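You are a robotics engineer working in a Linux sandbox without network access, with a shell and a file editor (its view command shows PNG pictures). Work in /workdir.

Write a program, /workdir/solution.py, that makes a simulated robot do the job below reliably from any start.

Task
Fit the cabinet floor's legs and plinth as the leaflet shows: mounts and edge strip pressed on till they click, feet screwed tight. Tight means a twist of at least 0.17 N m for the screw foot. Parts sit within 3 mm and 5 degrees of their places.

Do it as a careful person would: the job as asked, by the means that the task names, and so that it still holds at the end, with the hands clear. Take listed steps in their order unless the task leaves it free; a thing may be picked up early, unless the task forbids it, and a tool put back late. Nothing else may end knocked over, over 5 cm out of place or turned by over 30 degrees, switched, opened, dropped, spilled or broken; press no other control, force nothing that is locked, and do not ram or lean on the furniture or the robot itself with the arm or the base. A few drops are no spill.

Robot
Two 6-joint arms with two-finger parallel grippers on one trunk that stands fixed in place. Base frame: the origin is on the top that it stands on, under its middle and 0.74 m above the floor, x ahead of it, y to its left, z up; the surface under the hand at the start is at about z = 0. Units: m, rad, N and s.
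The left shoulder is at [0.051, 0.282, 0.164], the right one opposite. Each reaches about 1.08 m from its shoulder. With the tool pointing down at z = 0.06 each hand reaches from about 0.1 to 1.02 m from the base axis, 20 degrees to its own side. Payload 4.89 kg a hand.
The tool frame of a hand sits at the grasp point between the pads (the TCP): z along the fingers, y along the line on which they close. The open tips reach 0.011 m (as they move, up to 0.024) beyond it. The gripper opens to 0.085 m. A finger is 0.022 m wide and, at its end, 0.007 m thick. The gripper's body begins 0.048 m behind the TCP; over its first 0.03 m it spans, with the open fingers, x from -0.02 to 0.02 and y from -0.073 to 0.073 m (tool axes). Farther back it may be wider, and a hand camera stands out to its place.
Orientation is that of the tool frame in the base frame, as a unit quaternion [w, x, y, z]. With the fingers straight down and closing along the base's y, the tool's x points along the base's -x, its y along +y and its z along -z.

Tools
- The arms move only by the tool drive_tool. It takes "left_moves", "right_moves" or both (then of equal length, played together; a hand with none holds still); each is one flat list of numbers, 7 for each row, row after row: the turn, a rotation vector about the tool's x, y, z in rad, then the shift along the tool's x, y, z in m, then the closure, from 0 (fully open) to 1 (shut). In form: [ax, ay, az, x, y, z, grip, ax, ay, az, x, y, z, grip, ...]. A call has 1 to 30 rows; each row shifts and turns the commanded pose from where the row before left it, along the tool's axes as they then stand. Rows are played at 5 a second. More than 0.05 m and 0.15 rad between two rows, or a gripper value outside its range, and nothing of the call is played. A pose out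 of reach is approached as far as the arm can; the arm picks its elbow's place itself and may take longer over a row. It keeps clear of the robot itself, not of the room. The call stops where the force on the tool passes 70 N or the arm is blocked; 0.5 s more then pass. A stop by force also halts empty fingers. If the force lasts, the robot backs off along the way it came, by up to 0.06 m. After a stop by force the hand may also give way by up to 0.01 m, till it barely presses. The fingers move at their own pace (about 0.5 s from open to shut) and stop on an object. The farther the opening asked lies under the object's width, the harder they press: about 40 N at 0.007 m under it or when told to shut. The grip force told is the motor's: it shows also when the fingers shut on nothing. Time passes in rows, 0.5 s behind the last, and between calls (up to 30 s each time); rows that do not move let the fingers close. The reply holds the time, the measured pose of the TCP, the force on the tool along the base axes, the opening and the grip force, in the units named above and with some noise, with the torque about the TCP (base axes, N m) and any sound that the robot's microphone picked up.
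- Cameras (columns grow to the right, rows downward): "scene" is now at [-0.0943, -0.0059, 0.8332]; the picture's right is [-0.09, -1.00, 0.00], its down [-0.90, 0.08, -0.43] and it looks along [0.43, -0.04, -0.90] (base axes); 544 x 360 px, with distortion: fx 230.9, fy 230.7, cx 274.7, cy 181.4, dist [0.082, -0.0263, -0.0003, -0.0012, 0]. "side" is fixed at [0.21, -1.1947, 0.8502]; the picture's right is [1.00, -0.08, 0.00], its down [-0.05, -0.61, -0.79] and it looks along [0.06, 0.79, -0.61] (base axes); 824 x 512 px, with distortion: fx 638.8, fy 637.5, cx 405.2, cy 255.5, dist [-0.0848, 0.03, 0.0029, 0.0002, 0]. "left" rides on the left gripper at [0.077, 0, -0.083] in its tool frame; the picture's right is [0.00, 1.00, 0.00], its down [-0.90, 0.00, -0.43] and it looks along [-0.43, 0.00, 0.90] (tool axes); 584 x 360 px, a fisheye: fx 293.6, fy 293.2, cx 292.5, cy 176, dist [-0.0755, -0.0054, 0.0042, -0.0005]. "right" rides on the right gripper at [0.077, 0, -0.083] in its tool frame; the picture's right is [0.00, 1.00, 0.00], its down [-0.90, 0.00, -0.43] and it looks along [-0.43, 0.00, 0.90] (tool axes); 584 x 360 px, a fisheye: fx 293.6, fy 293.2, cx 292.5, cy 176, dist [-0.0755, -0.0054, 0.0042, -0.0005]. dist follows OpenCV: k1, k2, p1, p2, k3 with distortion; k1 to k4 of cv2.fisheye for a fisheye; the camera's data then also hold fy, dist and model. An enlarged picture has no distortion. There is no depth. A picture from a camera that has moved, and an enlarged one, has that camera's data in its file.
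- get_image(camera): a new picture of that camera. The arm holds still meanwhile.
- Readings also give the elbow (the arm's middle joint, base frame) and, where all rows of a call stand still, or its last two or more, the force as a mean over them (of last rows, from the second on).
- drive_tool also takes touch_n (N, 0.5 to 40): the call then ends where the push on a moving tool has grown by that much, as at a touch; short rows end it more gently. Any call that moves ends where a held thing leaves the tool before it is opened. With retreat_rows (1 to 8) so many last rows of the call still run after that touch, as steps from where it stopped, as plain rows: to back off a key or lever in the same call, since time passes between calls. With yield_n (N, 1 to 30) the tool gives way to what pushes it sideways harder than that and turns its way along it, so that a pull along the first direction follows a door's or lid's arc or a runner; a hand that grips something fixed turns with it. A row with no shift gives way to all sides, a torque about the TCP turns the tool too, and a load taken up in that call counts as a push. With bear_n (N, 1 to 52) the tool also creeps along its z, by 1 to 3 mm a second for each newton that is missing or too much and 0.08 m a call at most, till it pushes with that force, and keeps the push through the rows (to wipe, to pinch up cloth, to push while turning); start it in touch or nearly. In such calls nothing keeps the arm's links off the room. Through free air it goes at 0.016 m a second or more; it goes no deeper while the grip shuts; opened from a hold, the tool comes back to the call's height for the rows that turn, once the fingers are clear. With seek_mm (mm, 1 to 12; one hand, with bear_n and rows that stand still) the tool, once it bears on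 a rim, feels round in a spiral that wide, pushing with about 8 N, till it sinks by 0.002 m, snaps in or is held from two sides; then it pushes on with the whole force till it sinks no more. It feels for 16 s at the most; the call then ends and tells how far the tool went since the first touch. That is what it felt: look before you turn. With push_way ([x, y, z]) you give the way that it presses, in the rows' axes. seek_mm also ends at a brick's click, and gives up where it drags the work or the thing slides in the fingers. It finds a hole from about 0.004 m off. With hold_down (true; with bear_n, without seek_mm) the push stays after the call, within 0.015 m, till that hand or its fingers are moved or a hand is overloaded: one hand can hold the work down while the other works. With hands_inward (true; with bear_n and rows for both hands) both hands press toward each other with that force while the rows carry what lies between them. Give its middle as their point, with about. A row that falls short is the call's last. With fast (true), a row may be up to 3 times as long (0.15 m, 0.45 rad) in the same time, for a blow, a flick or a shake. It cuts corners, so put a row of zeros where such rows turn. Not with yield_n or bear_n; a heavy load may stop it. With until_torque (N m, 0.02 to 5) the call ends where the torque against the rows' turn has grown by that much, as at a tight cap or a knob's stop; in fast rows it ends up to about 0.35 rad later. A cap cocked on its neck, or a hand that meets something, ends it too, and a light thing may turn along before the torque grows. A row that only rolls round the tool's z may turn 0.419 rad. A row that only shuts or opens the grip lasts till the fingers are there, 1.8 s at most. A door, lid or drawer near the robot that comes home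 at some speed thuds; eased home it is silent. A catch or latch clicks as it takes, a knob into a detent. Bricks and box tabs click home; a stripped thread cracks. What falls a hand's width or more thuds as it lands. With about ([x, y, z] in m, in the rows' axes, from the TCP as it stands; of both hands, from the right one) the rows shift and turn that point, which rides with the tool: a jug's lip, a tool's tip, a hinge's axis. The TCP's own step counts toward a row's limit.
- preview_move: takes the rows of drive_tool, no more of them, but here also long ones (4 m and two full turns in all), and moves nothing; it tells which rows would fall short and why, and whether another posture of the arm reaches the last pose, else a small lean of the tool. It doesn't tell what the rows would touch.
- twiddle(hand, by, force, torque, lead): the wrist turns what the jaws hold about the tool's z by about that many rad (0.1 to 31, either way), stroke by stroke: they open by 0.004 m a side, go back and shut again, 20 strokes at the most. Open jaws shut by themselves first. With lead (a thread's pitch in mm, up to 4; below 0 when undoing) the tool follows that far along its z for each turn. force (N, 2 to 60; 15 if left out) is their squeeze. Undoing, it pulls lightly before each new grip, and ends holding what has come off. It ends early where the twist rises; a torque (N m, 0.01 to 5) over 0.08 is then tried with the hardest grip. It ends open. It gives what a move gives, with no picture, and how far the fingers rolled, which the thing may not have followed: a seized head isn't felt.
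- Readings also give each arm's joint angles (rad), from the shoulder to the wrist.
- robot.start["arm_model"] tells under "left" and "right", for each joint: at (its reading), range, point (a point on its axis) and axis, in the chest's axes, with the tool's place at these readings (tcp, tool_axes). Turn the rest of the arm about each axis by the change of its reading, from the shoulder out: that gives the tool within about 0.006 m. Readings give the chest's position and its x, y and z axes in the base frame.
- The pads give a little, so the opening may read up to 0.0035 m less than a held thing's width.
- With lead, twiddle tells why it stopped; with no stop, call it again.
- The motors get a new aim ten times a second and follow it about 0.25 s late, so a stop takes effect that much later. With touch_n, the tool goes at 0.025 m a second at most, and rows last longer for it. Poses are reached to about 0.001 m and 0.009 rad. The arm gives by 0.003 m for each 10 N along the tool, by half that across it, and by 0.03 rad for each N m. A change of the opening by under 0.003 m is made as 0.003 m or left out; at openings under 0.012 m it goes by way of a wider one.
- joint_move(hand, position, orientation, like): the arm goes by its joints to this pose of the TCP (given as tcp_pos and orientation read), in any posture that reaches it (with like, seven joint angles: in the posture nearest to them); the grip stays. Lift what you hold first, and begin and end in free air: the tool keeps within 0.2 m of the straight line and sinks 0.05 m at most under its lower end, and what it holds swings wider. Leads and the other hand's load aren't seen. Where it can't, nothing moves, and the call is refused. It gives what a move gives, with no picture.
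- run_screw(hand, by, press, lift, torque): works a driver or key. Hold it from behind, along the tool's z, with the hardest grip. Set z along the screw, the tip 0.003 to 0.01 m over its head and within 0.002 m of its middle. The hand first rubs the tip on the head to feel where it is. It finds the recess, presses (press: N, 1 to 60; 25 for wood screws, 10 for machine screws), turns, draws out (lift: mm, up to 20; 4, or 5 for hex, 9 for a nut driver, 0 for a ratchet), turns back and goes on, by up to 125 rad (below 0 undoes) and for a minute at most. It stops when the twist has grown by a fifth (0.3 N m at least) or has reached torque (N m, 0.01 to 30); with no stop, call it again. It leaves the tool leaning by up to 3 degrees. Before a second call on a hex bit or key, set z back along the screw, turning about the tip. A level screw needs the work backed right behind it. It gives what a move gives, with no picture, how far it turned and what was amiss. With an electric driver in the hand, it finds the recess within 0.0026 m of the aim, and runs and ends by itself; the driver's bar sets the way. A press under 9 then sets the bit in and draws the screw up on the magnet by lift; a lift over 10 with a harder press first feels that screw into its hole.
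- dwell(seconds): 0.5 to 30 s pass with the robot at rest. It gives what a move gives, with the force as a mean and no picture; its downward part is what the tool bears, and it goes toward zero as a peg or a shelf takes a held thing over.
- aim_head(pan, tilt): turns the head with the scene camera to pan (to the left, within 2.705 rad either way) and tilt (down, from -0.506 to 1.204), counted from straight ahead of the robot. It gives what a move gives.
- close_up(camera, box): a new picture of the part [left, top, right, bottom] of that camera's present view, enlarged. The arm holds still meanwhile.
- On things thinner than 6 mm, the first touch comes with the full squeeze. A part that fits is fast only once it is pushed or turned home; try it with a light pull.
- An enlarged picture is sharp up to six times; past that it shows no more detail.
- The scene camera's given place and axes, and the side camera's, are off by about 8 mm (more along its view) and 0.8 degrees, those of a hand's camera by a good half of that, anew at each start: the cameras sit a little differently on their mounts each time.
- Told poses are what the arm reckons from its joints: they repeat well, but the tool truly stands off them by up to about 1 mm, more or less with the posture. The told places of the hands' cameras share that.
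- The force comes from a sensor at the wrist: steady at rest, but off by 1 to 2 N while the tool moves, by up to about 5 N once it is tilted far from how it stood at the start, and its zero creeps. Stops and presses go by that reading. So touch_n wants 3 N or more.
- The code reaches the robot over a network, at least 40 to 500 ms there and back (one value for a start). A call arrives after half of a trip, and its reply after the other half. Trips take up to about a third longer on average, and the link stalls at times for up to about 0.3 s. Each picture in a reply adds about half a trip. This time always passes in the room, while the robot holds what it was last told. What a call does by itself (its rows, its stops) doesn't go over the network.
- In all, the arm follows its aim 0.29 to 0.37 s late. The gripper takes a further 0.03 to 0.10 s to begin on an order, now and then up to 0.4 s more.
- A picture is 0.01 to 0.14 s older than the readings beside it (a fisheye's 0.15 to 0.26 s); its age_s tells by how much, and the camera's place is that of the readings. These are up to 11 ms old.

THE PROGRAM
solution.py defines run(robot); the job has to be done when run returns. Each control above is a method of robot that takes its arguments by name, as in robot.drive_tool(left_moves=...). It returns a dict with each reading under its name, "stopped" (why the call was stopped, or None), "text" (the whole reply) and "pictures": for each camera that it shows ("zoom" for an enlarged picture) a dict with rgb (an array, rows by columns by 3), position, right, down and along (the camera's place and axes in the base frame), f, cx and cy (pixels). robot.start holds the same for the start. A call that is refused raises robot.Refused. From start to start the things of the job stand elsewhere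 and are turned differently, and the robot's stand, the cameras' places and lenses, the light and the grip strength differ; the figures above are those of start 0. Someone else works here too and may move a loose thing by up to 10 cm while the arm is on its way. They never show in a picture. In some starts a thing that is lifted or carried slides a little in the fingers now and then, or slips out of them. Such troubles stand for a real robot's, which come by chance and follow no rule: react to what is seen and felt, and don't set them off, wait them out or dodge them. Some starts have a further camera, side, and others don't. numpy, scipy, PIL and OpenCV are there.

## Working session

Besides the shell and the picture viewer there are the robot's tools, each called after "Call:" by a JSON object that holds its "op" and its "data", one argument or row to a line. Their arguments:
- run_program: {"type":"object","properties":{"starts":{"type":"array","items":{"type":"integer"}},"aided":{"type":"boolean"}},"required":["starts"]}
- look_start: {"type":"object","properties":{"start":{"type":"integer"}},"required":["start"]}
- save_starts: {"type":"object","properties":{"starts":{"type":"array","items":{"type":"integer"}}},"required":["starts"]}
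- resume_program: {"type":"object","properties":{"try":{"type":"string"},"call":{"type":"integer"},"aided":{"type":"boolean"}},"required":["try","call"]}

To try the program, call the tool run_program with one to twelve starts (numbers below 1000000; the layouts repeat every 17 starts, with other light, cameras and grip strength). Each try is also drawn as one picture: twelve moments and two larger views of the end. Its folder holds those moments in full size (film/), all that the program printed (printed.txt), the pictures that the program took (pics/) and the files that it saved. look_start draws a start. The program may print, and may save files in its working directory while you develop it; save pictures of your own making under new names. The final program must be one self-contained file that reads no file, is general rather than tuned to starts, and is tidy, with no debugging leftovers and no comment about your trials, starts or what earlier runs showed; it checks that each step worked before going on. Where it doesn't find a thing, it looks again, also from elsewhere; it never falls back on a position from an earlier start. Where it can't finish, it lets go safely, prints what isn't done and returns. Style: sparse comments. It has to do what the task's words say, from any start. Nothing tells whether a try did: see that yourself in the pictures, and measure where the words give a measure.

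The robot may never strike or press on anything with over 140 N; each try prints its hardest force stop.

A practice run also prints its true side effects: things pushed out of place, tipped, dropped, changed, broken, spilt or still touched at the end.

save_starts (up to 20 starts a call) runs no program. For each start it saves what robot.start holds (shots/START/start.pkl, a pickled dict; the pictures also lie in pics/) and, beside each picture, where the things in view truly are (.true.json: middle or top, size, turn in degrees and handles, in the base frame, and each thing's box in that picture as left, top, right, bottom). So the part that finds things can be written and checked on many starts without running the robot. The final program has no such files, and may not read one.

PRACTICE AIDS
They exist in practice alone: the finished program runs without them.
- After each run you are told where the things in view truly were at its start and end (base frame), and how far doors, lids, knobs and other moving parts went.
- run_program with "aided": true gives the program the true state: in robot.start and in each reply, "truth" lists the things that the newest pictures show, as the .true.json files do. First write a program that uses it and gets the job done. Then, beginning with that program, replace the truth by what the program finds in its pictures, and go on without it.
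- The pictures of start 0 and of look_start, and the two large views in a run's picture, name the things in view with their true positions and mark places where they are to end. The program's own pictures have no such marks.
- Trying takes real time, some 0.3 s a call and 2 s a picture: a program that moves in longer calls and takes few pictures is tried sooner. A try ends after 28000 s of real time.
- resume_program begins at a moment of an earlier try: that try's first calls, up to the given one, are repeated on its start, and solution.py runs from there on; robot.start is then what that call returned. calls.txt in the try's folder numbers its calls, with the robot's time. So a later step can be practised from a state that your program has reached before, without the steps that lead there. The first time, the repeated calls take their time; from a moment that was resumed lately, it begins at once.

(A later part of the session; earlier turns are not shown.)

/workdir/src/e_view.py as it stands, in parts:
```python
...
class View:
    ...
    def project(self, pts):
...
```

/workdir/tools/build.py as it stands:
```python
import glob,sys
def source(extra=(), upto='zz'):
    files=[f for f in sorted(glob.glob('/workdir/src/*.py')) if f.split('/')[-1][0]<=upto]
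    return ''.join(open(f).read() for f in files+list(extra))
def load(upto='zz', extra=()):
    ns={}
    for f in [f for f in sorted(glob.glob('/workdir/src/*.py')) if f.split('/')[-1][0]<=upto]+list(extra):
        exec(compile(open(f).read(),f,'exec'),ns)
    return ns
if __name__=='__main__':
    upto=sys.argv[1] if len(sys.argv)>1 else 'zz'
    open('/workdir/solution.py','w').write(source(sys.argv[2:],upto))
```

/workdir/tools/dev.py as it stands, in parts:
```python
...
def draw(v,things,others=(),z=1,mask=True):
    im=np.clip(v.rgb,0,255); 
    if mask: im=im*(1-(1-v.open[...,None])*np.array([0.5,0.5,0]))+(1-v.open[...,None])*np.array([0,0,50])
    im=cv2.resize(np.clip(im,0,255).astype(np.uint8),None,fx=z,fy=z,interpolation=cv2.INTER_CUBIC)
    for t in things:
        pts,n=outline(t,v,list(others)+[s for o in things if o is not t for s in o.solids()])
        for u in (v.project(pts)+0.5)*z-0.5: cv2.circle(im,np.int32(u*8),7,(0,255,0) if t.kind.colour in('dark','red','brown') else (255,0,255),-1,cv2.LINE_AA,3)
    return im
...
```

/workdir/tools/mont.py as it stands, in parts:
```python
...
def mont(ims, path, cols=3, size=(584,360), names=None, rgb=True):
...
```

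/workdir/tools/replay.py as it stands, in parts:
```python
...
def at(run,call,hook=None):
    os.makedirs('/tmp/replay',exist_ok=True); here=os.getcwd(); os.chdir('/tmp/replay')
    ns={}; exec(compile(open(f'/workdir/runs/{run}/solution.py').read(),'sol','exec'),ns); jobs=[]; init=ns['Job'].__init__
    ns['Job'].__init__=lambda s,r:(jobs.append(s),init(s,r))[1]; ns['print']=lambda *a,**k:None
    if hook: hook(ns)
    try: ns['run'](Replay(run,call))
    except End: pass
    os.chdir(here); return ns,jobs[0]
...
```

View /workdir/runs/037_start39/pics/000_scene.png

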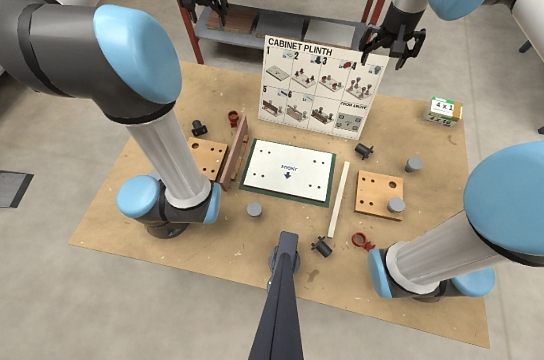

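```bash
cd /workdir && cat tools/mont.py | head -30; cat tools/replay.py; cat exp/dbg.py; cat tools/dev.py
```

```text
import cv2, numpy as np
def mont(ims, path, cols=3, size=(584,360), names=None, rgb=True):
    g=[]
    for i,x in enumerate(ims):
        x=cv2.resize(np.ascontiguousarray(x[:,:,::-1] if rgb else x),size,interpolation=cv2.INTER_CUBIC if size[0]>x.shape[1] else cv2.INTER_AREA)
        if names: cv2.putText(x,str(names[i]),(5,20),0,0.6,(0,255,255),2)
        g.append(x)
    while len(g)%cols: g.append(np.zeros_like(g[0]))
    cv2.imwrite(path,np.vstack([np.hstack(g[i:i+cols]) for i in range(0,len(g),cols)]))
"""Offline: ns, job = at(run, call) replays a run's own solution.py up to a call; from_ck loads a checkpoint into the present source."""
import sys,os,re,glob,pickle; sys.path[:0]=['/workdir/tools']
import numpy as np, cv2
from runs import replies, tr
import build
np.set_printoptions(precision=4,suppress=True,linewidth=170)
class End(BaseException): pass
class Replay:
    class Refused(Exception): pass
    def __init__(s,run,upto=10**9):
        s.R=replies(run); s.k=0; s.upto=upto; s.run=run
        s.pics=iter(sorted((f for f in glob.glob(f'/workdir/runs/{run}/pics/*.png') if not f.split('/')[-1].startswith('000')),key=lambda f:int(re.findall(r'(\d+)_[a-z]+.png',f)[0])))
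        s.start=s.R[0][2]
        for c,p in s.start['pictures'].items(): p['rgb']=cv2.imread(f'/workdir/runs/{run}/pics/000_{c}.png')[...,::-1].copy()
    def __getattr__(s,name):
        def call(**kw):
            s.k+=1
            if s.k>s.upto or s.k>=len(s.R): raise End()
            n,k0,r=s.R[s.k]; assert n==name,(s.k,n,name); r=dict(r); r['pictures']={c:dict(p,rgb=cv2.imread(next(s.pics))[...,::-1].copy()) for c,p in r['pictures'].items()}
            return r
        return call
def at(run,call,hook=None):
    os.makedirs('/tmp/replay',exist_ok=True); here=os.getcwd(); os.chdir('/tmp/replay')
    ns={}; exec(compile(open(f'/workdir/runs/{run}/solution.py').read(),'sol','exec'),ns); jobs=[]; init=ns['Job'].__init__
    ns['Job'].__init__=lambda s,r:(jobs.append(s),init(s,r))[1]; ns['print']=lambda *a,**k:None
    if hook: hook(ns)
    try: ns['run'](Replay(run,call))
    except End: pass
    os.chdir(here); return ns,jobs[0]
def from_ck(run,call=None):
    from mock import Mock
    import mock
    cks=sorted(int(re.findall(r'ck_(\d+)',f)[0]) for f in glob.glob(f'/workdir/runs/{run}/ck_*.pkl')); call=call or cks[-1]
    ck=pickle.load(open(f'/workdir/runs/{run}/ck_{call}.pkl','rb')); os.makedirs('/tmp/replay',exist_ok=True); here=os.getcwd(); os.chdir('/tmp/replay')
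    ns=build.load(extra=['/workdir/exp/dbg.py']); os.chdir(here); R=Mock(int(run.split('start')[1])%17); R.start=ck['start']; R.r.update(ck['state']); job=ns['Job'](R); ns['restore'](job,ck)
    R.T={h.side:h.T for h in job.hands}; return ns,job
def listing(job):
    for t in job.things: print(t.kind.name[:3],np.int32(np.round(t.centre()*1000)),'y%d t%d s%d'%(np.degrees(np.arctan2(t.T[1,0],t.T[0,0])),np.degrees(np.arccos(np.clip(t.T[2,2],-1,1))),100*t.score),end='; ')
    print()


# ================================================================ development only
import time, traceback, pickle
LOG = open('log.txt', 'w')
def log(*a): print('%5.0f' % Spy.now, '#%d' % Spy.calls, *a, file=LOG, flush=True)
mm = lambda v: '(' + ','.join('%.1f' % (1000 * x) for x in np.atleast_1d(v)) + ')'
dg = lambda a: '%.1f' % math.degrees(a)
NAMES = {'panel': 'cabinet', 'mount': 'leg mount', 'clip': 'plinth clip', 'foot': 'screw foot', 'board': 'plinth board', 'strip': 'plinth edge'}
REC = open('replies.pkl', 'wb')
def bare(r): return {**r, 'pictures': {k: {a: b for a, b in p.items() if a != 'rgb'} for k, p in (r.get('pictures') or {}).items()}}
class Spy:
    now, calls, truth, last = 0.0, 0, [], ''
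    def __init__(s, r): s.r, s.start, s.Refused = r, r.start, r.Refused
    def __getattr__(s, name):
        def call(**kw):
            out = getattr(s.r, name)(**kw); Spy.calls += 1; Spy.now = out.get('time', Spy.now)
            if name == 'get_image': Spy.truth = (Spy.truth if Spy.last == name else []) + (out.get('truth') or [])
            Spy.last = name; pickle.dump((name, kw, bare(out)), REC); REC.flush()
            if name == 'get_image' and out.get('heard'): log('     HEARD', out['heard'])
            if name == 'drive_tool':
                side = 'left' if 'left_moves' in kw else 'right'; opt = {k: v for k, v in kw.items() if 'moves' not in k and k != 'push_way'}
                if out.get('heard') or opt or out['stopped']:
                    log('    ', side[0], opt, len(kw[side + '_moves']) // 7, 'p', mm(out[side + '_tcp_pos']), 'F', out[side + '_force'], 'T', out[side + '_torque'], 'gap', out[side + '_finger_gap'], 'q5', out[side + '_joint angles'][6], 'HEARD ' + str(out['heard']) if out.get('heard') else '', (out['stopped'] or '')[:110])
            return out
        return call
def err(t):
    c = [u for u in Spy.truth if u['name'].startswith(NAMES.get(t.kind.name, '?'))]
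    if not c: return 'at ' + mm(t.centre())
    u = min(c, key=lambda u: np.linalg.norm(u['centre'] - t.centre()))
    T = flat_pose(0, 0, 0, math.radians(u['yaw'])) @ pose(tipped(u.get('tilt', 0)))
    yaw = wrap(yaw_of(t.T) - math.radians(u['yaw']), math.pi) if t.kind.period else 0
    return 'err %s yaw %s tilt %s/%s' % (mm(t.centre() - u['centre']), dg(yaw), dg(angle_between(t.T[:3, 2], Z)), u.get('tilt', 0))
def spy(cls, name, show):
    old = getattr(cls, name)
    def new(s, *a, **k):
        t = time.process_time()
        try: out = old(s, *a, **k)
        except Setback as e: log(name, 'SETBACK', e); raise
        text = show(s, out, *a, **k)
        if text: log(name, text, '[%.1fs]' % (time.process_time() - t) if time.process_time() - t > 2 else '')
        return out
    setattr(cls, name, new)
ln = lambda T: round(math.degrees(angle_between(T[:3, 2], -Z)))
spy(Job, 'survey', lambda s, o: ' '.join('%s%d%s' % (t.kind.name[:2], 100 * t.score, mm(t.centre()).replace('.0', '')) for t in s.things))
spy(Job, 'next_move', lambda s, m, *a: 'NONE' if not m else '%s %s %s cost %.1f w%d lean %d,%d %s to %s' % (m.hand.side, m.thing.kind.name, mm(m.thing.centre()), m.cost, 1000 * m.width, ln(m.thing.T @ m.grasp), ln(m.target @ m.grasp), 'FINAL' if m.final else 'detour', mm(m.target[:3, 3])))
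spy(Job, 'inspect', lambda s, o, t, v: err(t))
spy(Job, 'take', lambda s, o, m: '%s gap %.1f' % (o, 1000 * m.hand.gap))
spy(Job, 'check_hold', lambda s, o, h, v: '%.2f %s hold %s' % (o, err(h.load), mm(inv(h.hold)[:3, 3])))
spy(Job, 'follow_panel', lambda s, o, v: '%s %s at %s %s' % (o, err(s.panel), mm(s.panel.T[:3, 3]), dg(yaw_of(s.panel.T))))
spy(Job, 'track_plinth', lambda s, o, v: '%.2f %s off %s lean %s' % (o, err(s.slots[-2].part), mm(s.slots[-2].place[:3, 3] - PLINTH), dg(-math.asin(s.slots[-2].place[1, 2]))))
spy(Job, 'relatch', lambda s, o, slot: '%s loose %d' % (mm(slot.part.centre()), s.unsnapped()))
spy(Job, 'low_side', lambda s, o, a: '' if o is None and not a else '%s %s' % (o, np.round(s.up, 3)))
spy(Job, 'level_panel', lambda s, o: '')
spy(Job, 'press_strip', lambda s, o: 'loose %d' % s.unsnapped())
spy(Job, 'lower', lambda s, o, *a: mm(o))
spy(Job, 'search', lambda s, o, k, *a, **kw: '' if o and not a else '%s %s' % (k.name, o))
spy(Job, 'look', lambda s, o, p, *a, **k: '%s %s' % (mm(p), bool(o)))
spy(Job, 'watch', lambda s, o, h: 'none' if len(o) < 2 else 'from %s in tool' % mm(inv(h.T)[:3, :3] @ ((o[1].T @ CAMERA)[:3, 3] - h.load.centre())))
spy(Job, 'stroke', lambda s, o, h, slot, a: '%s turned %.1f' % (o, slot.turned))
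for _n in 'click_in', 'slide_on', 'drop_in', 'cap': spy(Job, _n, lambda s, o, h, slot: '%s h %s' % (o, mm(s.height(h, slot))))
def checkpoint(s):
    sol = lambda o: (o.T, o.half, o.corner, o.grow)
    pickle.dump(dict(things=[(t.kind.name.upper(), t.T, t.score) for t in s.things], top=sol(s.top), fixtures=[sol(f) for f in s.fixtures],
        slots=[(s.things.index(k.part) if k.part else None, k.place, k.done, k.turned) for k in s.slots], start=FIRST,
        hands=[(h.eye.T, h.eye.tone, h.opening, None) for h in s.hands], state=bare(s.state), calls=Spy.calls), open('ck_%d.pkl' % Spy.calls, 'wb'))
def restore(s, ck):
    s.things = [Thing(globals()[k], T, sc) for k, T, sc in ck['things']]; s.panel = s.of(PANEL)[0]
    s.top, s.fixtures = Solid(*ck['top']), [Solid(*f) for f in ck['fixtures']]; s.state.update(ck['state']); Spy.calls = ck['calls']
    for k, (i, k.place, k.done, k.turned) in ((k, v) for k, v in zip(s.slots, ck['slots'])): k.part = None if i is None else s.things[i]
    if 'home' in ck: s.state.update(snaps=ck['home'], pops=0)
    for h, v in zip(s.hands, ck['hands']): h.eye.T, h.eye.tone, h.opening, _ = v
spy(Job, 'fill', lambda s, o, slot: '======== %s %s loose %d' % (slot.kind.name, o, s.unsnapped()))
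def truth_line(): 
    seen = {}
    for t in Spy.truth:
        if any(k in t['name'] for k in ('clip', 'board', 'panel', 'mount', 'strip')): seen[(t['name'].split()[1][:2], *[round(1000 * v) for v in t['centre']])] = t['tilt']
    return ' '.join('%s(%d,%d,%d t%d)' % (*k, v) for k, v in seen.items())
spy(Job, 'check', lambda s, o, slot: checkpoint(s) or '')
spy(Job, 'true_up', lambda s, o: '%s %s' % (s.upright, truth_line()))
spy(Job, 'straighten', lambda s, o, h: 'F %s h %s' % (np.round(s.panel.T[:3, :3].T @ (h.reading('force') - h.tare[0]), 1), mm((inv(s.panel.T) @ h.T @ h.hold)[:3, 3] - PLINTH)))
spy(Job, 'review', lambda s, o, t, v: err(t))
spy(Job, 'track', lambda s, o, v: '')
spy(Job, 'screw', lambda s, o, v: '')
spy(Job, 'finish', lambda s, o: 'loose %d' % s.unsnapped())
spy(Job, 'recover', lambda s, o: '')
spy(Job, 'seat', lambda s, o, *a: '')
_run = run
def run(robot):
    global FIRST
    robot = Spy(robot); FIRST = robot.start
    if robot.start.get('time', 0) > 1:
        ck = pickle.load(open(open('/workdir/exp/resume.txt').read().strip(), 'rb')); FIRST = robot.start = ck['start']
        Job.survey = lambda s: restore(s, ck); _c = Job.check; c0 = ck['calls']
        Job.check = lambda s, slot: Spy.calls > c0 and _c(s, slot)
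    pickle.dump(bare(robot.start), REC)
    try: _run(robot)
    except Exception: log(traceback.format_exc()); print(traceback.format_exc()[-600:])
    log('cpu', time.process_time())
import sys,os; sys.path[:0]=['/workdir/tools']
from data import *
from mont import mont
import build; globals().update(build.load())
from lay import truth
KINDS={'cabinet':PANEL,'leg mount':MOUNT,'plinth clip':CLIP,'screw foot':FOOT,'plinth board':BOARD,'plinth edge':STRIP}
def true_things(tr):
    out=[]
    for t in tr:
        for k,K in KINDS.items():
            if t['name'].startswith(k):
                T=flat_pose(*t['centre'],math.radians(t['yaw']))@pose(tipped(t['tilt']))@shift(*-K.middle)
                if not any(o.kind is K and np.linalg.norm(o.centre()-t['centre'])<0.012 for o in out): out.append(Thing(K,T))
    return out
def robot_mask(arms,q,side,gap=FULL_GAP):
    out=[capsule((0,0,0),(-0.1,0,0.85),0.045),capsule((0,0,0.01),(0,0,0.08),0.05)]
    for s,a in arms.items():
        T,links=a.links(q[s])
        out+=[capsule(p[0],r[0],rad*0.85) for p,r,rad in links[:9 if s!=side else 6]]+[capsule(a.shoulder*(1,1,0.1),a.shoulder,0.065)]
        b=ROUGH_HAND if s!=side else hand_balls(gap)
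        out+=[Solid(T[0]@shift(*r[:3]),(0,0,0),grow=r[3]) for r in b if r[0]<0.04 or s!=side]
    return out
def survey_views(n,d):
    st=pickle.load(open(f'/workdir/shots/{n%17}/start.pkl','rb')); arms={s:Arm(s,st) for s in('left','right')}; eyes={s:Eye() for s in arms}
    V=[View(p,eyes[p['side']],robot_mask(arms,p['q'],p['side'])) for p in d['views']]
    for v,p in zip(V,d['views']): v.tag=p['tag']
    return V,eyes
def draw(v,things,others=(),z=1,mask=True):
    im=np.clip(v.rgb,0,255); 
    if mask: im=im*(1-(1-v.open[...,None])*np.array([0.5,0.5,0]))+(1-v.open[...,None])*np.array([0,0,50])
    im=cv2.resize(np.clip(im,0,255).astype(np.uint8),None,fx=z,fy=z,interpolation=cv2.INTER_CUBIC)
    for t in things:
        pts,n=outline(t,v,list(others)+[s for o in things if o is not t for s in o.solids()])
        for u in (v.project(pts)+0.5)*z-0.5: cv2.circle(im,np.int32(u*8),7,(0,255,0) if t.kind.colour in('dark','red','brown') else (255,0,255),-1,cv2.LINE_AA,3)
    return im
def calibrated(n,d):
    st=pickle.load(open(f'/workdir/shots/{n%17}/start.pkl','rb')); arms={s:Arm(s,st) for s in('left','right')}; eyes={s:Eye() for s in arms}
    for s,T in pickle.load(open('/workdir/exp/eyes.pkl','rb'))[n].items(): eyes[s].T=T
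    V=[View(p,eyes[p['side']],robot_mask(arms,p['q'],p['side'])) for p in d['views']]
    for v,p in zip(V,d['views']): v.tag=p['tag']
    return V
def ortho(V,z,x=(-0.1,0.85),y=(-0.75,0.75),res=0.001,grid=0.05):
    gy,gx=np.meshgrid(np.arange(y[1],y[0],-res),np.arange(x[1],x[0],-res)); P=np.dstack([gx,gy,0*gx+z]); acc=0; W=1e-9
    for v in V:
        uv=v.project(P); w=sample(v.open,uv)*(0.4/np.linalg.norm(P-v.T[:3,3],axis=2))**12*((v.T[2,3]-z)/np.linalg.norm(P-v.T[:3,3],axis=2))**20
        acc=acc+sample(v.rgb,uv)*w[...,None]; W=W+w[...,None]
    im=(acc/W).astype(np.uint8)
    if grid:
        for a in np.arange(math.ceil(x[0]/grid)*grid,x[1],grid):
            r=int(round((x[1]-a)/res)); im[min(r,len(im)-1),::4]=(0,0,255); cv2.putText(im,'%d'%round(a*1000),(0,r),0,0.35,(0,0,255))
        for b in np.arange(math.ceil(y[0]/grid)*grid,y[1],grid):
            c=int(round((y[1]-b)/res)); im[::4,min(c,im.shape[1]-1)]=(0,0,255); cv2.putText(im,'%d'%round(b*1000),(c,10),0,0.35,(0,0,255))
    return im
def plan_picture(V,things,bench=None,res=0.0025,x=(-0.1,0.85),y=(-0.85,0.85)):
    im=ortho(V,0.02,x,y,res,0); px=lambda p: np.int32(np.column_stack([(y[1]-p[:,1])/res,(x[1]-p[:,0])/res]))
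    if bench is not None: cv2.polylines(im,[cv2.convexHull(px(bench.corners()))],True,(255,255,0))
    for t in things:
        for c in t.kind.corners: cv2.polylines(im,[cv2.convexHull(px(apply(t.T,c)))],True,(255,0,255))
        cv2.putText(im,t.kind.name[:2]+('%d'%(100*t.score) if hasattr(t,'score') else ''),px(t.centre()[None])[0]+(8,-8),0,0.4,(0,0,255))
    return im
```

```bash
cd /workdir && cat src/h_robot.py
```

```text
# ---------------------------------------------------------------- moving the hands

class Setback(Exception):
    """A step went wrong; the job can go on after a fresh look."""


class NoWay(Setback):
    pass


GIVE = np.array([0.00015, 0.00015, 0.0003])
POST = [capsule((0, 0, 0), (-0.1, 0, 0.85), 0.048), capsule((0, 0, 0), (0, 0, 0.06), 0.058)]
ROOM = POST + [box(3, 3, (-1, 0)), box((-1, -0.38), 3, (0, 2))]


class Hand(Arm):
    def __init__(self, side, robot, state):
        super().__init__(side, state)
        self.side, self.robot, self.state = side, robot, state
        self.eye, self.opening = Eye(), FULL_GAP
        self.load = self.hold = self.origin = self.other = self.aim = self.exit = None
        self.tare, self.failures = np.zeros((2, 3)), []
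        self.offset = state["pictures"][side]["position"] - (self.T @ CAMERA)[:3, 3]

    def reading(self, name):
        return np.array(self.state[f"{self.side}_{name}"], float)

    @property
    def T(self):
        return pose(Rotation.from_quat(np.roll(self.reading("orientation"), -1)).as_matrix(), self.reading("tcp_pos"))

    @property
    def q(self):
        return np.delete(self.reading("joint angles"), 2)

    @property
    def gap(self):
        return float(self.reading("finger_gap"))

    def balls(self):
        if self.load:
            return np.vstack([hand_balls(self.gap), self.load.kind.balls(self.hold)])
        return hand_balls(self.opening)

    def occupied(self, q):
        """The solids of the arm and of what it holds."""
        return self.body(q) + ([s.at(self.tool(q) @ self.hold) for s in self.load.kind.solids] if self.load else [])

    def base(self):
        return [capsule(self.shoulder * (1, 1, 0.1), self.shoulder + 0.012 * Z, 0.076)]

    def listen(self, reply):
        """Counts the sounds of push fits: a part snaps or clicks as it takes and pops as it comes loose."""
        words = re.findall(r"[a-z]+", str(reply.get("heard") or ""))
        self.state["snaps"] += words.count("snap") + words.count("click")
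        self.state["pops"] += words.count("pop")
        return reply

    def rows(self, steps, **options):
        """Plays turns and shifts in the tool's axes; returns why they were cut short, if they were."""
        grip = float(np.clip(1 - self.opening / FULL_GAP, 0, 1))
        for first in range(0, len(steps), 30):
            moves = [float(v) for step in steps[first:first + 30] for v in (*step, grip)]
            reply = self.listen(self.robot.drive_tool(**{self.side + "_moves": moves}, **options))
            self.state.update(reply)
            if self.load:
                self.load.T = self.T @ self.hold
            if reply["stopped"]:
                return reply["stopped"]
        return None

    def play(self, poses, rest=0, **options):
        steps = [inv(a) @ b for a, b in zip([self.T] + poses, poses)]
        return self.rows([(*rotvec(s[:3, :3]), *s[:3, 3]) for s in steps] + [np.zeros(6)] * rest, **options)

    def follow(self, poses, rest=2):
        stopped = self.play(poses, rest)
        if stopped:
            raise Setback(f"the {self.side} arm was held up ({stopped})")

    def move(self, T, step=0.03, rest=2):
        self.follow(line(self.T, T, step, 0.12), rest)

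    def feel(self, T, force=5, step=0.004):
        """Goes straight toward a pose and tells whether something was touched on the way."""
        return bool(self.play(line(self.T, T, step, 0.05), touch_n=force))

    def roll(self, angle, step=0.41, rest=0, **options):
        n = math.ceil(abs(angle) / step)
        return self.rows([(0, 0, angle / max(n, 1), 0, 0, 0)] * n + [np.zeros(6)] * rest, **options)

    def grip(self, opening, rows=1):
        self.opening = min(opening, FULL_GAP)
        self.rows([np.zeros(6)] * rows)

    def leave(self):
        """Backs out of a tight place."""
        way_out, self.exit = self.exit, None
        self.follow(line(self.T, way_out, 0.02, 0.12))

    def dropped(self):
        return self.gap < self.opening + 0.002

    def push(self):
        """The force on the tool, in its own axes."""
        return self.T[:3, :3].T @ (self.reading("force") - self.tare[0])

    def press(self, force, way, rows=5, **options):
        return self.rows([np.zeros(6)] * rows, bear_n=force, push_way=(self.T[:3, :3].T @ way).tolist(), **options)

    def zero(self):
        self.tare = np.array([self.reading("force"), self.reading("torque")])

    def twist(self):
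        """The torque against a roll of the tool."""
        return (self.tare[1] - self.reading("torque")) @ self.T[:3, 2]

    def relax(self):
        """Takes back the arm's spring, so that the hand stays where it is but no longer pushes."""
        for _ in range(3):
            if np.linalg.norm(self.push()) < 3:
                break
            self.rows([(0, 0, 0, *self.push() * GIVE / 2)] * 2 + [np.zeros(6)] * 2)

    def shape(self, own):
        """Capsules that cover the arm in a picture, its own camera's or the other's."""
        T, links = self.links(self.q)
        balls = [b for b in hand_balls(self.gap) if b[0] < 0.04 or not own] if own or self.load else ROUGH_HAND
        return ([capsule(a[0], b[0], 0.85 * r) for a, b, r in links[:6 if own else None]]
                + [capsule(self.shoulder * (1, 1, 0.05), self.shoulder, 0.07)]
                + [Solid(self.T @ shift(*b[:3]), (0, 0, 0), grow=b[3]) for b in balls])

    def picture(self):
        """A view taken at rest, placed where the arm's own readings put the camera."""
        for _ in range(3):
            picture = self.listen(self.robot.get_image(camera=self.side))["pictures"][self.side]
            picture = dict(picture, position=picture["position"] - self.offset)
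            view = View(picture, self.eye, POST + self.shape(True) + self.other.shape(False))
            dist, angle = apart(view.told, self.T @ CAMERA)
            if dist < 0.0012 and angle < 0.006:
                break
            self.rows([np.zeros(6)] * 2)
        return view


def look_turns():
    ways = [-Z] + [math.sin(lean) * heading(k * math.pi / 4) - math.cos(lean) * Z for lean in (0.42, 0.8) for k in range(8)]
    return np.array([frame(way, np.cross(way, X + 0.1 * Y)) @ rot(Z * k * math.pi / 4) for way in ways for k in range(8)])


LOOK_TURNS = look_turns()


class Rig:
    """Both arms among the things on the bench."""

    def __init__(self, robot):
        self.state = dict(robot.start, snaps=0, pops=0)
        self.hands = [Hand(side, robot, self.state) for side in ("left", "right")]
        self.hands[0].other, self.hands[1].other = self.hands[::-1]
        self.things, self.fixtures, self.views = [], [], []

    def solids(self, hand, but=()):
        things = [t for t in self.things if t not in but and t is not hand.load]
        return ROOM + self.fixtures + hand.other.base() + [s for t in things for s in t.solids()]

    def blockers(self, but=()):
        return [s for t in self.things if t not in but for s in t.solids()]

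    def drive(self, hand, q):
        if np.abs(q - hand.q).max() < 0.01:
            return True
        path = hand.route(hand.q, q, self.solids(hand) + hand.other.occupied(hand.other.q), hand.balls())
        if path:
            hand.follow(hand.trace(path))
        return bool(path)

    def park(self, hand, taken=()):
        """Folds an arm up, clear of the solids that are given."""
        parks = np.array([(turn, lift, bend, lift + bend, math.pi / 2, np.clip(hand.q[5], -1.6, 1.6))
                          for lift, bend in ((-0.7, 1.75), (-0.3, 1.5)) for turn in np.arange(-1.8, 1.7, 0.3)])
        solids = self.solids(hand)
        room = hand.clearance(parks, solids + list(taken) + hand.other.occupied(hand.other.q), hand.balls())
        parks = parks[(room > 0.025) & (parks[:, 0] >= hand.low[0])]
        effort = np.abs(parks[:, 0] - hand.q[0]) + 0.7 * np.abs(parks[:, 0] + 0.5) + parks[:, 1]
        sweeps = hand.q + (parks[:, None] - hand.q) * np.linspace(0.2, 1, 9)[:, None]
        sweeps[..., 1:] = parks[:, None, 1:]
        blocked = hand.clearance(sweeps.reshape(-1, 6), solids, hand.balls()).reshape(-1, 9).min(1) < 0
        return any(self.drive(hand, parks[k]) for k in np.argsort(effort + 10 * blocked)[:4])

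    def make_room(self, hand, postures, may_stay=True):
        """Gets the other arm clear of these postures."""
        other, taken = hand.other, [s for q in postures for s in hand.occupied(q)]
        if other.load:
            return hand.clearance(postures, other.occupied(other.q), hand.balls()).min() > 0.02
        return may_stay and other.clearance(other.q, taken, other.balls())[0] > 0.025 or self.park(other, taken)

    def travel(self, hand, q, later=()):
        needed = [q, *later]
        for second_try in False, True:
            if second_try and not self.park(hand):
                break
            between = [hand.q + (q - hand.q) * t for t in (0.3, 0.5, 0.7)]
            if self.make_room(hand, needed + between) or self.make_room(hand, needed):
                if self.drive(hand, q) or self.make_room(hand, needed, False) and self.drive(hand, q):
                    return
        raise NoWay(f"the {hand.side} arm found no free way")

    def vantages(self, hand, point, distance, solids, turns=LOOK_TURNS, lowest=0.55):
        """Free postures whose camera faces a point, with the camera's direction from the point."""
        T = np.tile(np.eye(4), (len(turns), 1, 1))
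        back = -turns @ CAMERA[:3, 2]
        T[:, :3, :3], T[:, :3, 3] = turns, point + distance * back - turns @ CAMERA[:3, 3]
        q = hand.solve(T)
        free = (hand.clearance(q, solids, hand.balls()) > 0.018) & (back[:, 2] > lowest)
        return q[free], back[free]

    def look(self, point, distance, hands=None, unlike=(), but=(), turns=LOOK_TURNS):
        """A picture of a point from the handiest free place, if possible not from where other views were taken."""
        options = []
        for hand in hands or self.hands:
            solids = self.solids(hand) + (hand.other.occupied(hand.other.q) if hand.other.load else [])
            for far in distance, distance + 0.08:
                for q, back in zip(*self.vantages(hand, point, far, solids, turns)):
                    near = min([angle_between(back, v.T[:3, 3] - point) for v in unlike], default=1)
                    effort = np.abs((q - hand.q) * (1, 1, 0.8, 0.6, 0.6, 0.5)).sum()
                    options.append((effort + 8 * (far - distance) + 8 * max(0.6 - near, 0) + 3 * (1 - back[2]), hand, q))
        tries = 0
        for _, hand, q in sorted(options, key=lambda o: o[0]):
            around = point + ring(0.02, 0.015, 4)
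            camera = (hand.tool(q) @ CAMERA)[:3, 3]
            screens = self.solids(hand, but) + hand.body(q, False)[:6] + hand.other.body(hand.other.q)[:99 if hand.other.load else 0]
            if hidden(around, camera, screens).sum() > 1:
                continue
            try:
                self.travel(hand, q)
                return self.note(hand.picture())
            except NoWay:
                tries += 1
                if tries > 2:
                    break
        return None

    def go(self, hand, T, later=()):
        postures = hand.solve([T, *later])
        if np.isnan(postures).any():
            raise NoWay(f"a pose is out of the {hand.side} arm's reach")
        self.travel(hand, postures[0], postures[1:])

    def note(self, view):
        self.views.append(view)
        return view
```

```bash
cd /workdir && cat > exp/r1.py <<'EOF'
import sys; sys.path[:0]=['/workdir/tools']
from replay import *
from mont import mont
ns,job=at('037_start39',24)
print(len(job.views), [ (t.kind.name,t.score) for t in job.things])
print([h.eye.tone for h in job.hands])
import dev
ims=[dev.draw(v,[]) for v in job.views]
mont(ims,'v/a.png',cols=4,size=(438,270))
pickle.dump(None,open('/tmp/x','wb'))
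print(job.top.T, job.top.half)
for v in job.views:
    uv=v.project(np.array([[0.33,-0.04,0.021]]))[0]; 
    p=ns['sample'](v.shades,v.project(np.array([[0.33+dx,-0.04+dy,0.021] for dx in(-.03,0,.03) for dy in(-.06,0.06)])))
    print(uv.round(),np.median(p,0), ns['sample'](v.rgb,uv[None]))
EOF
OMP_NUM_THREADS=1 python exp/r1.py
```

```text
9 []
[array([5.066 , 0.1376, 0.2382], dtype=float32), array([5.24, 0.13, 0.23])]
[[ 0.848  -0.5299  0.      0.3191]
 [ 0.5299  0.848   0.      0.3763]
 [ 0.      0.      1.      0.    ]
 [ 0.      0.      0.      1.    ]] [0.445 0.175 1.   ]
[481. 228.] [ 0.3728 -0.1379 -0.2204] [[248.5074 251.3007 249.5678]]
[378. 156.] [ 0.3695 -0.1662 -0.2355] [[213.0494 215.0457 213.5879]]
[134. 230.] [ 0.0979 -0.3452 -0.2834] [[207.8479 254.8875 254.7981]]
[255. 156.] [-0.0892 -0.4051 -0.2299] [[224.7872 254.8342 254.8226]]
[246. 303.] [-0.1257 -0.4207 -0.2573] [[207.5995 254.8614 254.9806]]
[204. 195.] [-0.0647 -0.4055 -0.2594] [[204.8146 254.5412 254.8427]]
[382. 299.] [-0.5555 -0.1385 -0.2094] [[242.8788 246.5331 243.6531]]
[414. 194.] [ 0.3787 -0.1652 -0.2278] [[220.5861 223.9547 221.7736]]
[350. 175.] [-0.0544 -0.4115 -0.2103] [[205.4803 254.9536 254.9038]]
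```

View /workdir/v/a.png

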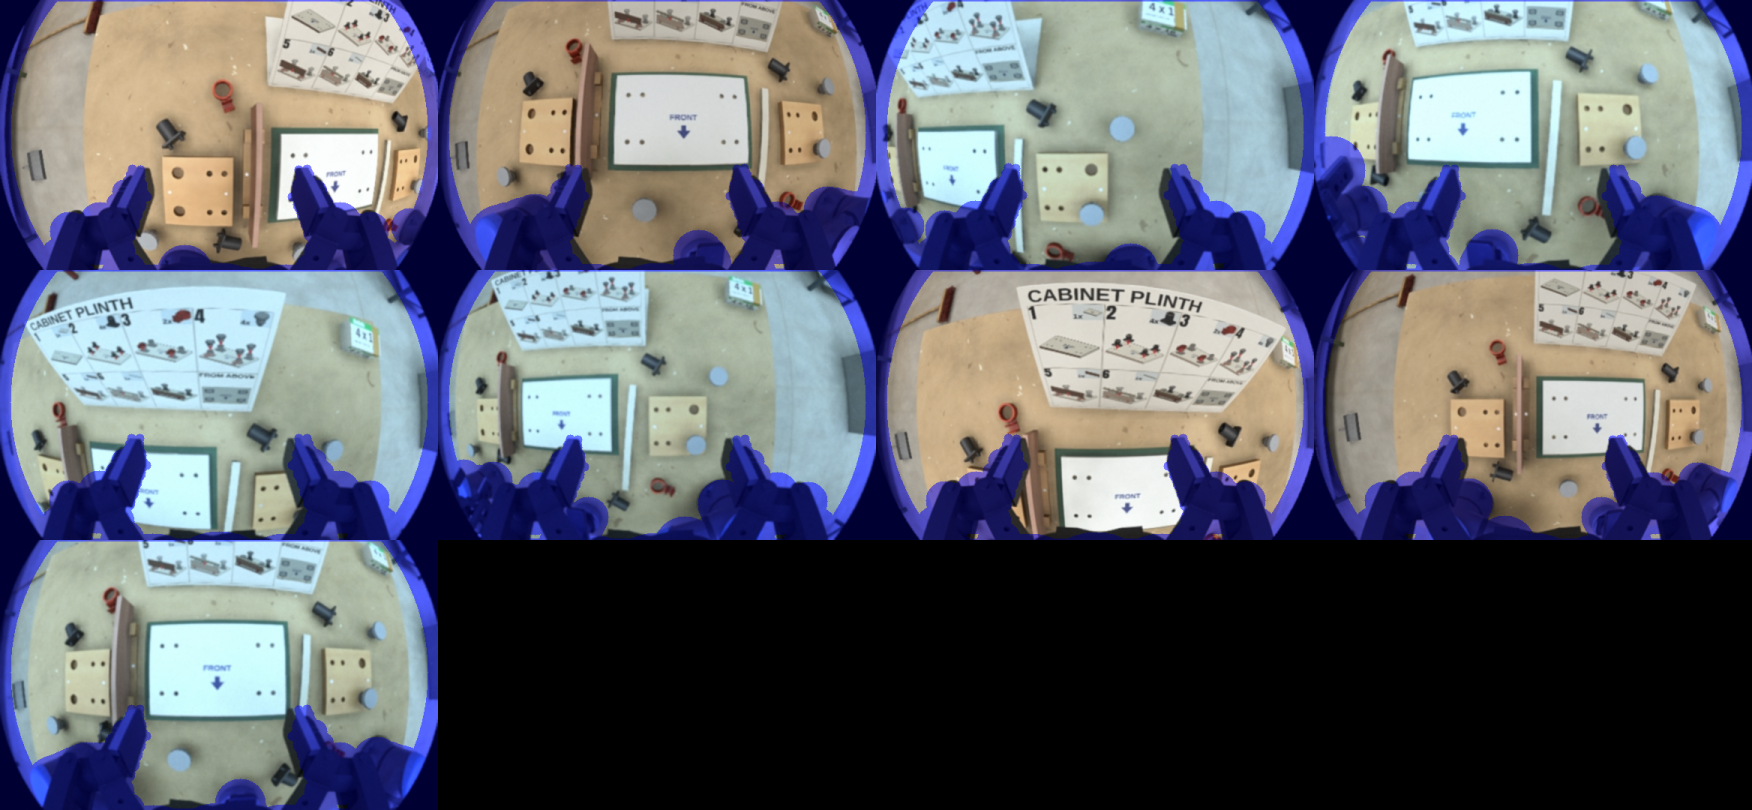

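Call:
{"op": "save_starts", "data": {
  "starts": [5000,5001,5002,5003,5004,5005,5006,5007,5008,5009,5010,5011,5012,5013,5014,5015,5016,5017,5018,5019]
}}

```text
shots/5000: start.pkl, pics/000_scene.true.json, pics/000_right.true.json, pics/000_left.true.json, pics/000_side.true.json
shots/5001: start.pkl, pics/000_scene.true.json, pics/000_right.true.json, pics/000_left.true.json, pics/000_side.true.json
shots/5002: start.pkl, pics/000_scene.true.json, pics/000_right.true.json, pics/000_left.true.json, pics/000_side.true.json
shots/5003: start.pkl, pics/000_scene.true.json, pics/000_right.true.json, pics/000_left.true.json, pics/000_side.true.json
shots/5004: start.pkl, pics/000_scene.true.json, pics/000_right.true.json, pics/000_left.true.json, pics/000_side.true.json
shots/5005: start.pkl, pics/000_scene.true.json, pics/000_right.true.json, pics/000_left.true.json, pics/000_side.true.json
shots/5006: start.pkl, pics/000_scene.true.json, pics/000_right.true.json, pics/000_left.true.json, pics/000_side.true.json
shots/5007: start.pkl, pics/000_scene.true.json, pics/000_right.true.json, pics/000_left.true.json, pics/000_side.true.json
shots/5008: start.pkl, pics/000_scene.true.json, pics/000_right.true.json, pics/000_left.true.json, pics/000_side.true.json
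shots/5009: start.pkl, pics/000_scene.true.json, pics/000_right.true.json, pics/000_left.true.json, pics/000_side.true.json
shots/5010: start.pkl, pics/000_scene.true.json, pics/000_right.true.json, pics/000_left.true.json, pics/000_side.true.json
shots/5011: start.pkl, pics/000_scene.true.json, pics/000_right.true.json, pics/000_left.true.json, pics/000_side.true.json
shots/5012: start.pkl, pics/000_scene.true.json, pics/000_right.true.json, pics/000_left.true.json, pics/000_side.true.json
shots/5013: start.pkl, pics/000_scene.true.json, pics/000_right.true.json, pics/000_left.true.json, pics/000_side.true.json
shots/5014: start.pkl, pics/000_scene.true.json, pics/000_right.true.json, pics/000_left.true.json, pics/000_side.true.json
shots/5015: start.pkl, pics/000_scene.true.json, pics/000_right.true.json, pics/000_left.true.json, pics/000_side.true.json
shots/5016: start.pkl, pics/000_scene.true.json, pics/000_right.true.json, pics/000_left.true.json, pics/000_side.true.json
shots/5017: start.pkl, pics/000_scene.true.json, pics/000_right.true.json, pics/000_left.true.json, pics/000_side.true.json
shots/5018: start.pkl, pics/000_scene.true.json, pics/000_right.true.json, pics/000_left.true.json, pics/000_side.true.json
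shots/5019: start.pkl, pics/000_scene.true.json, pics/000_right.true.json, pics/000_left.true.json, pics/000_side.true.json
```

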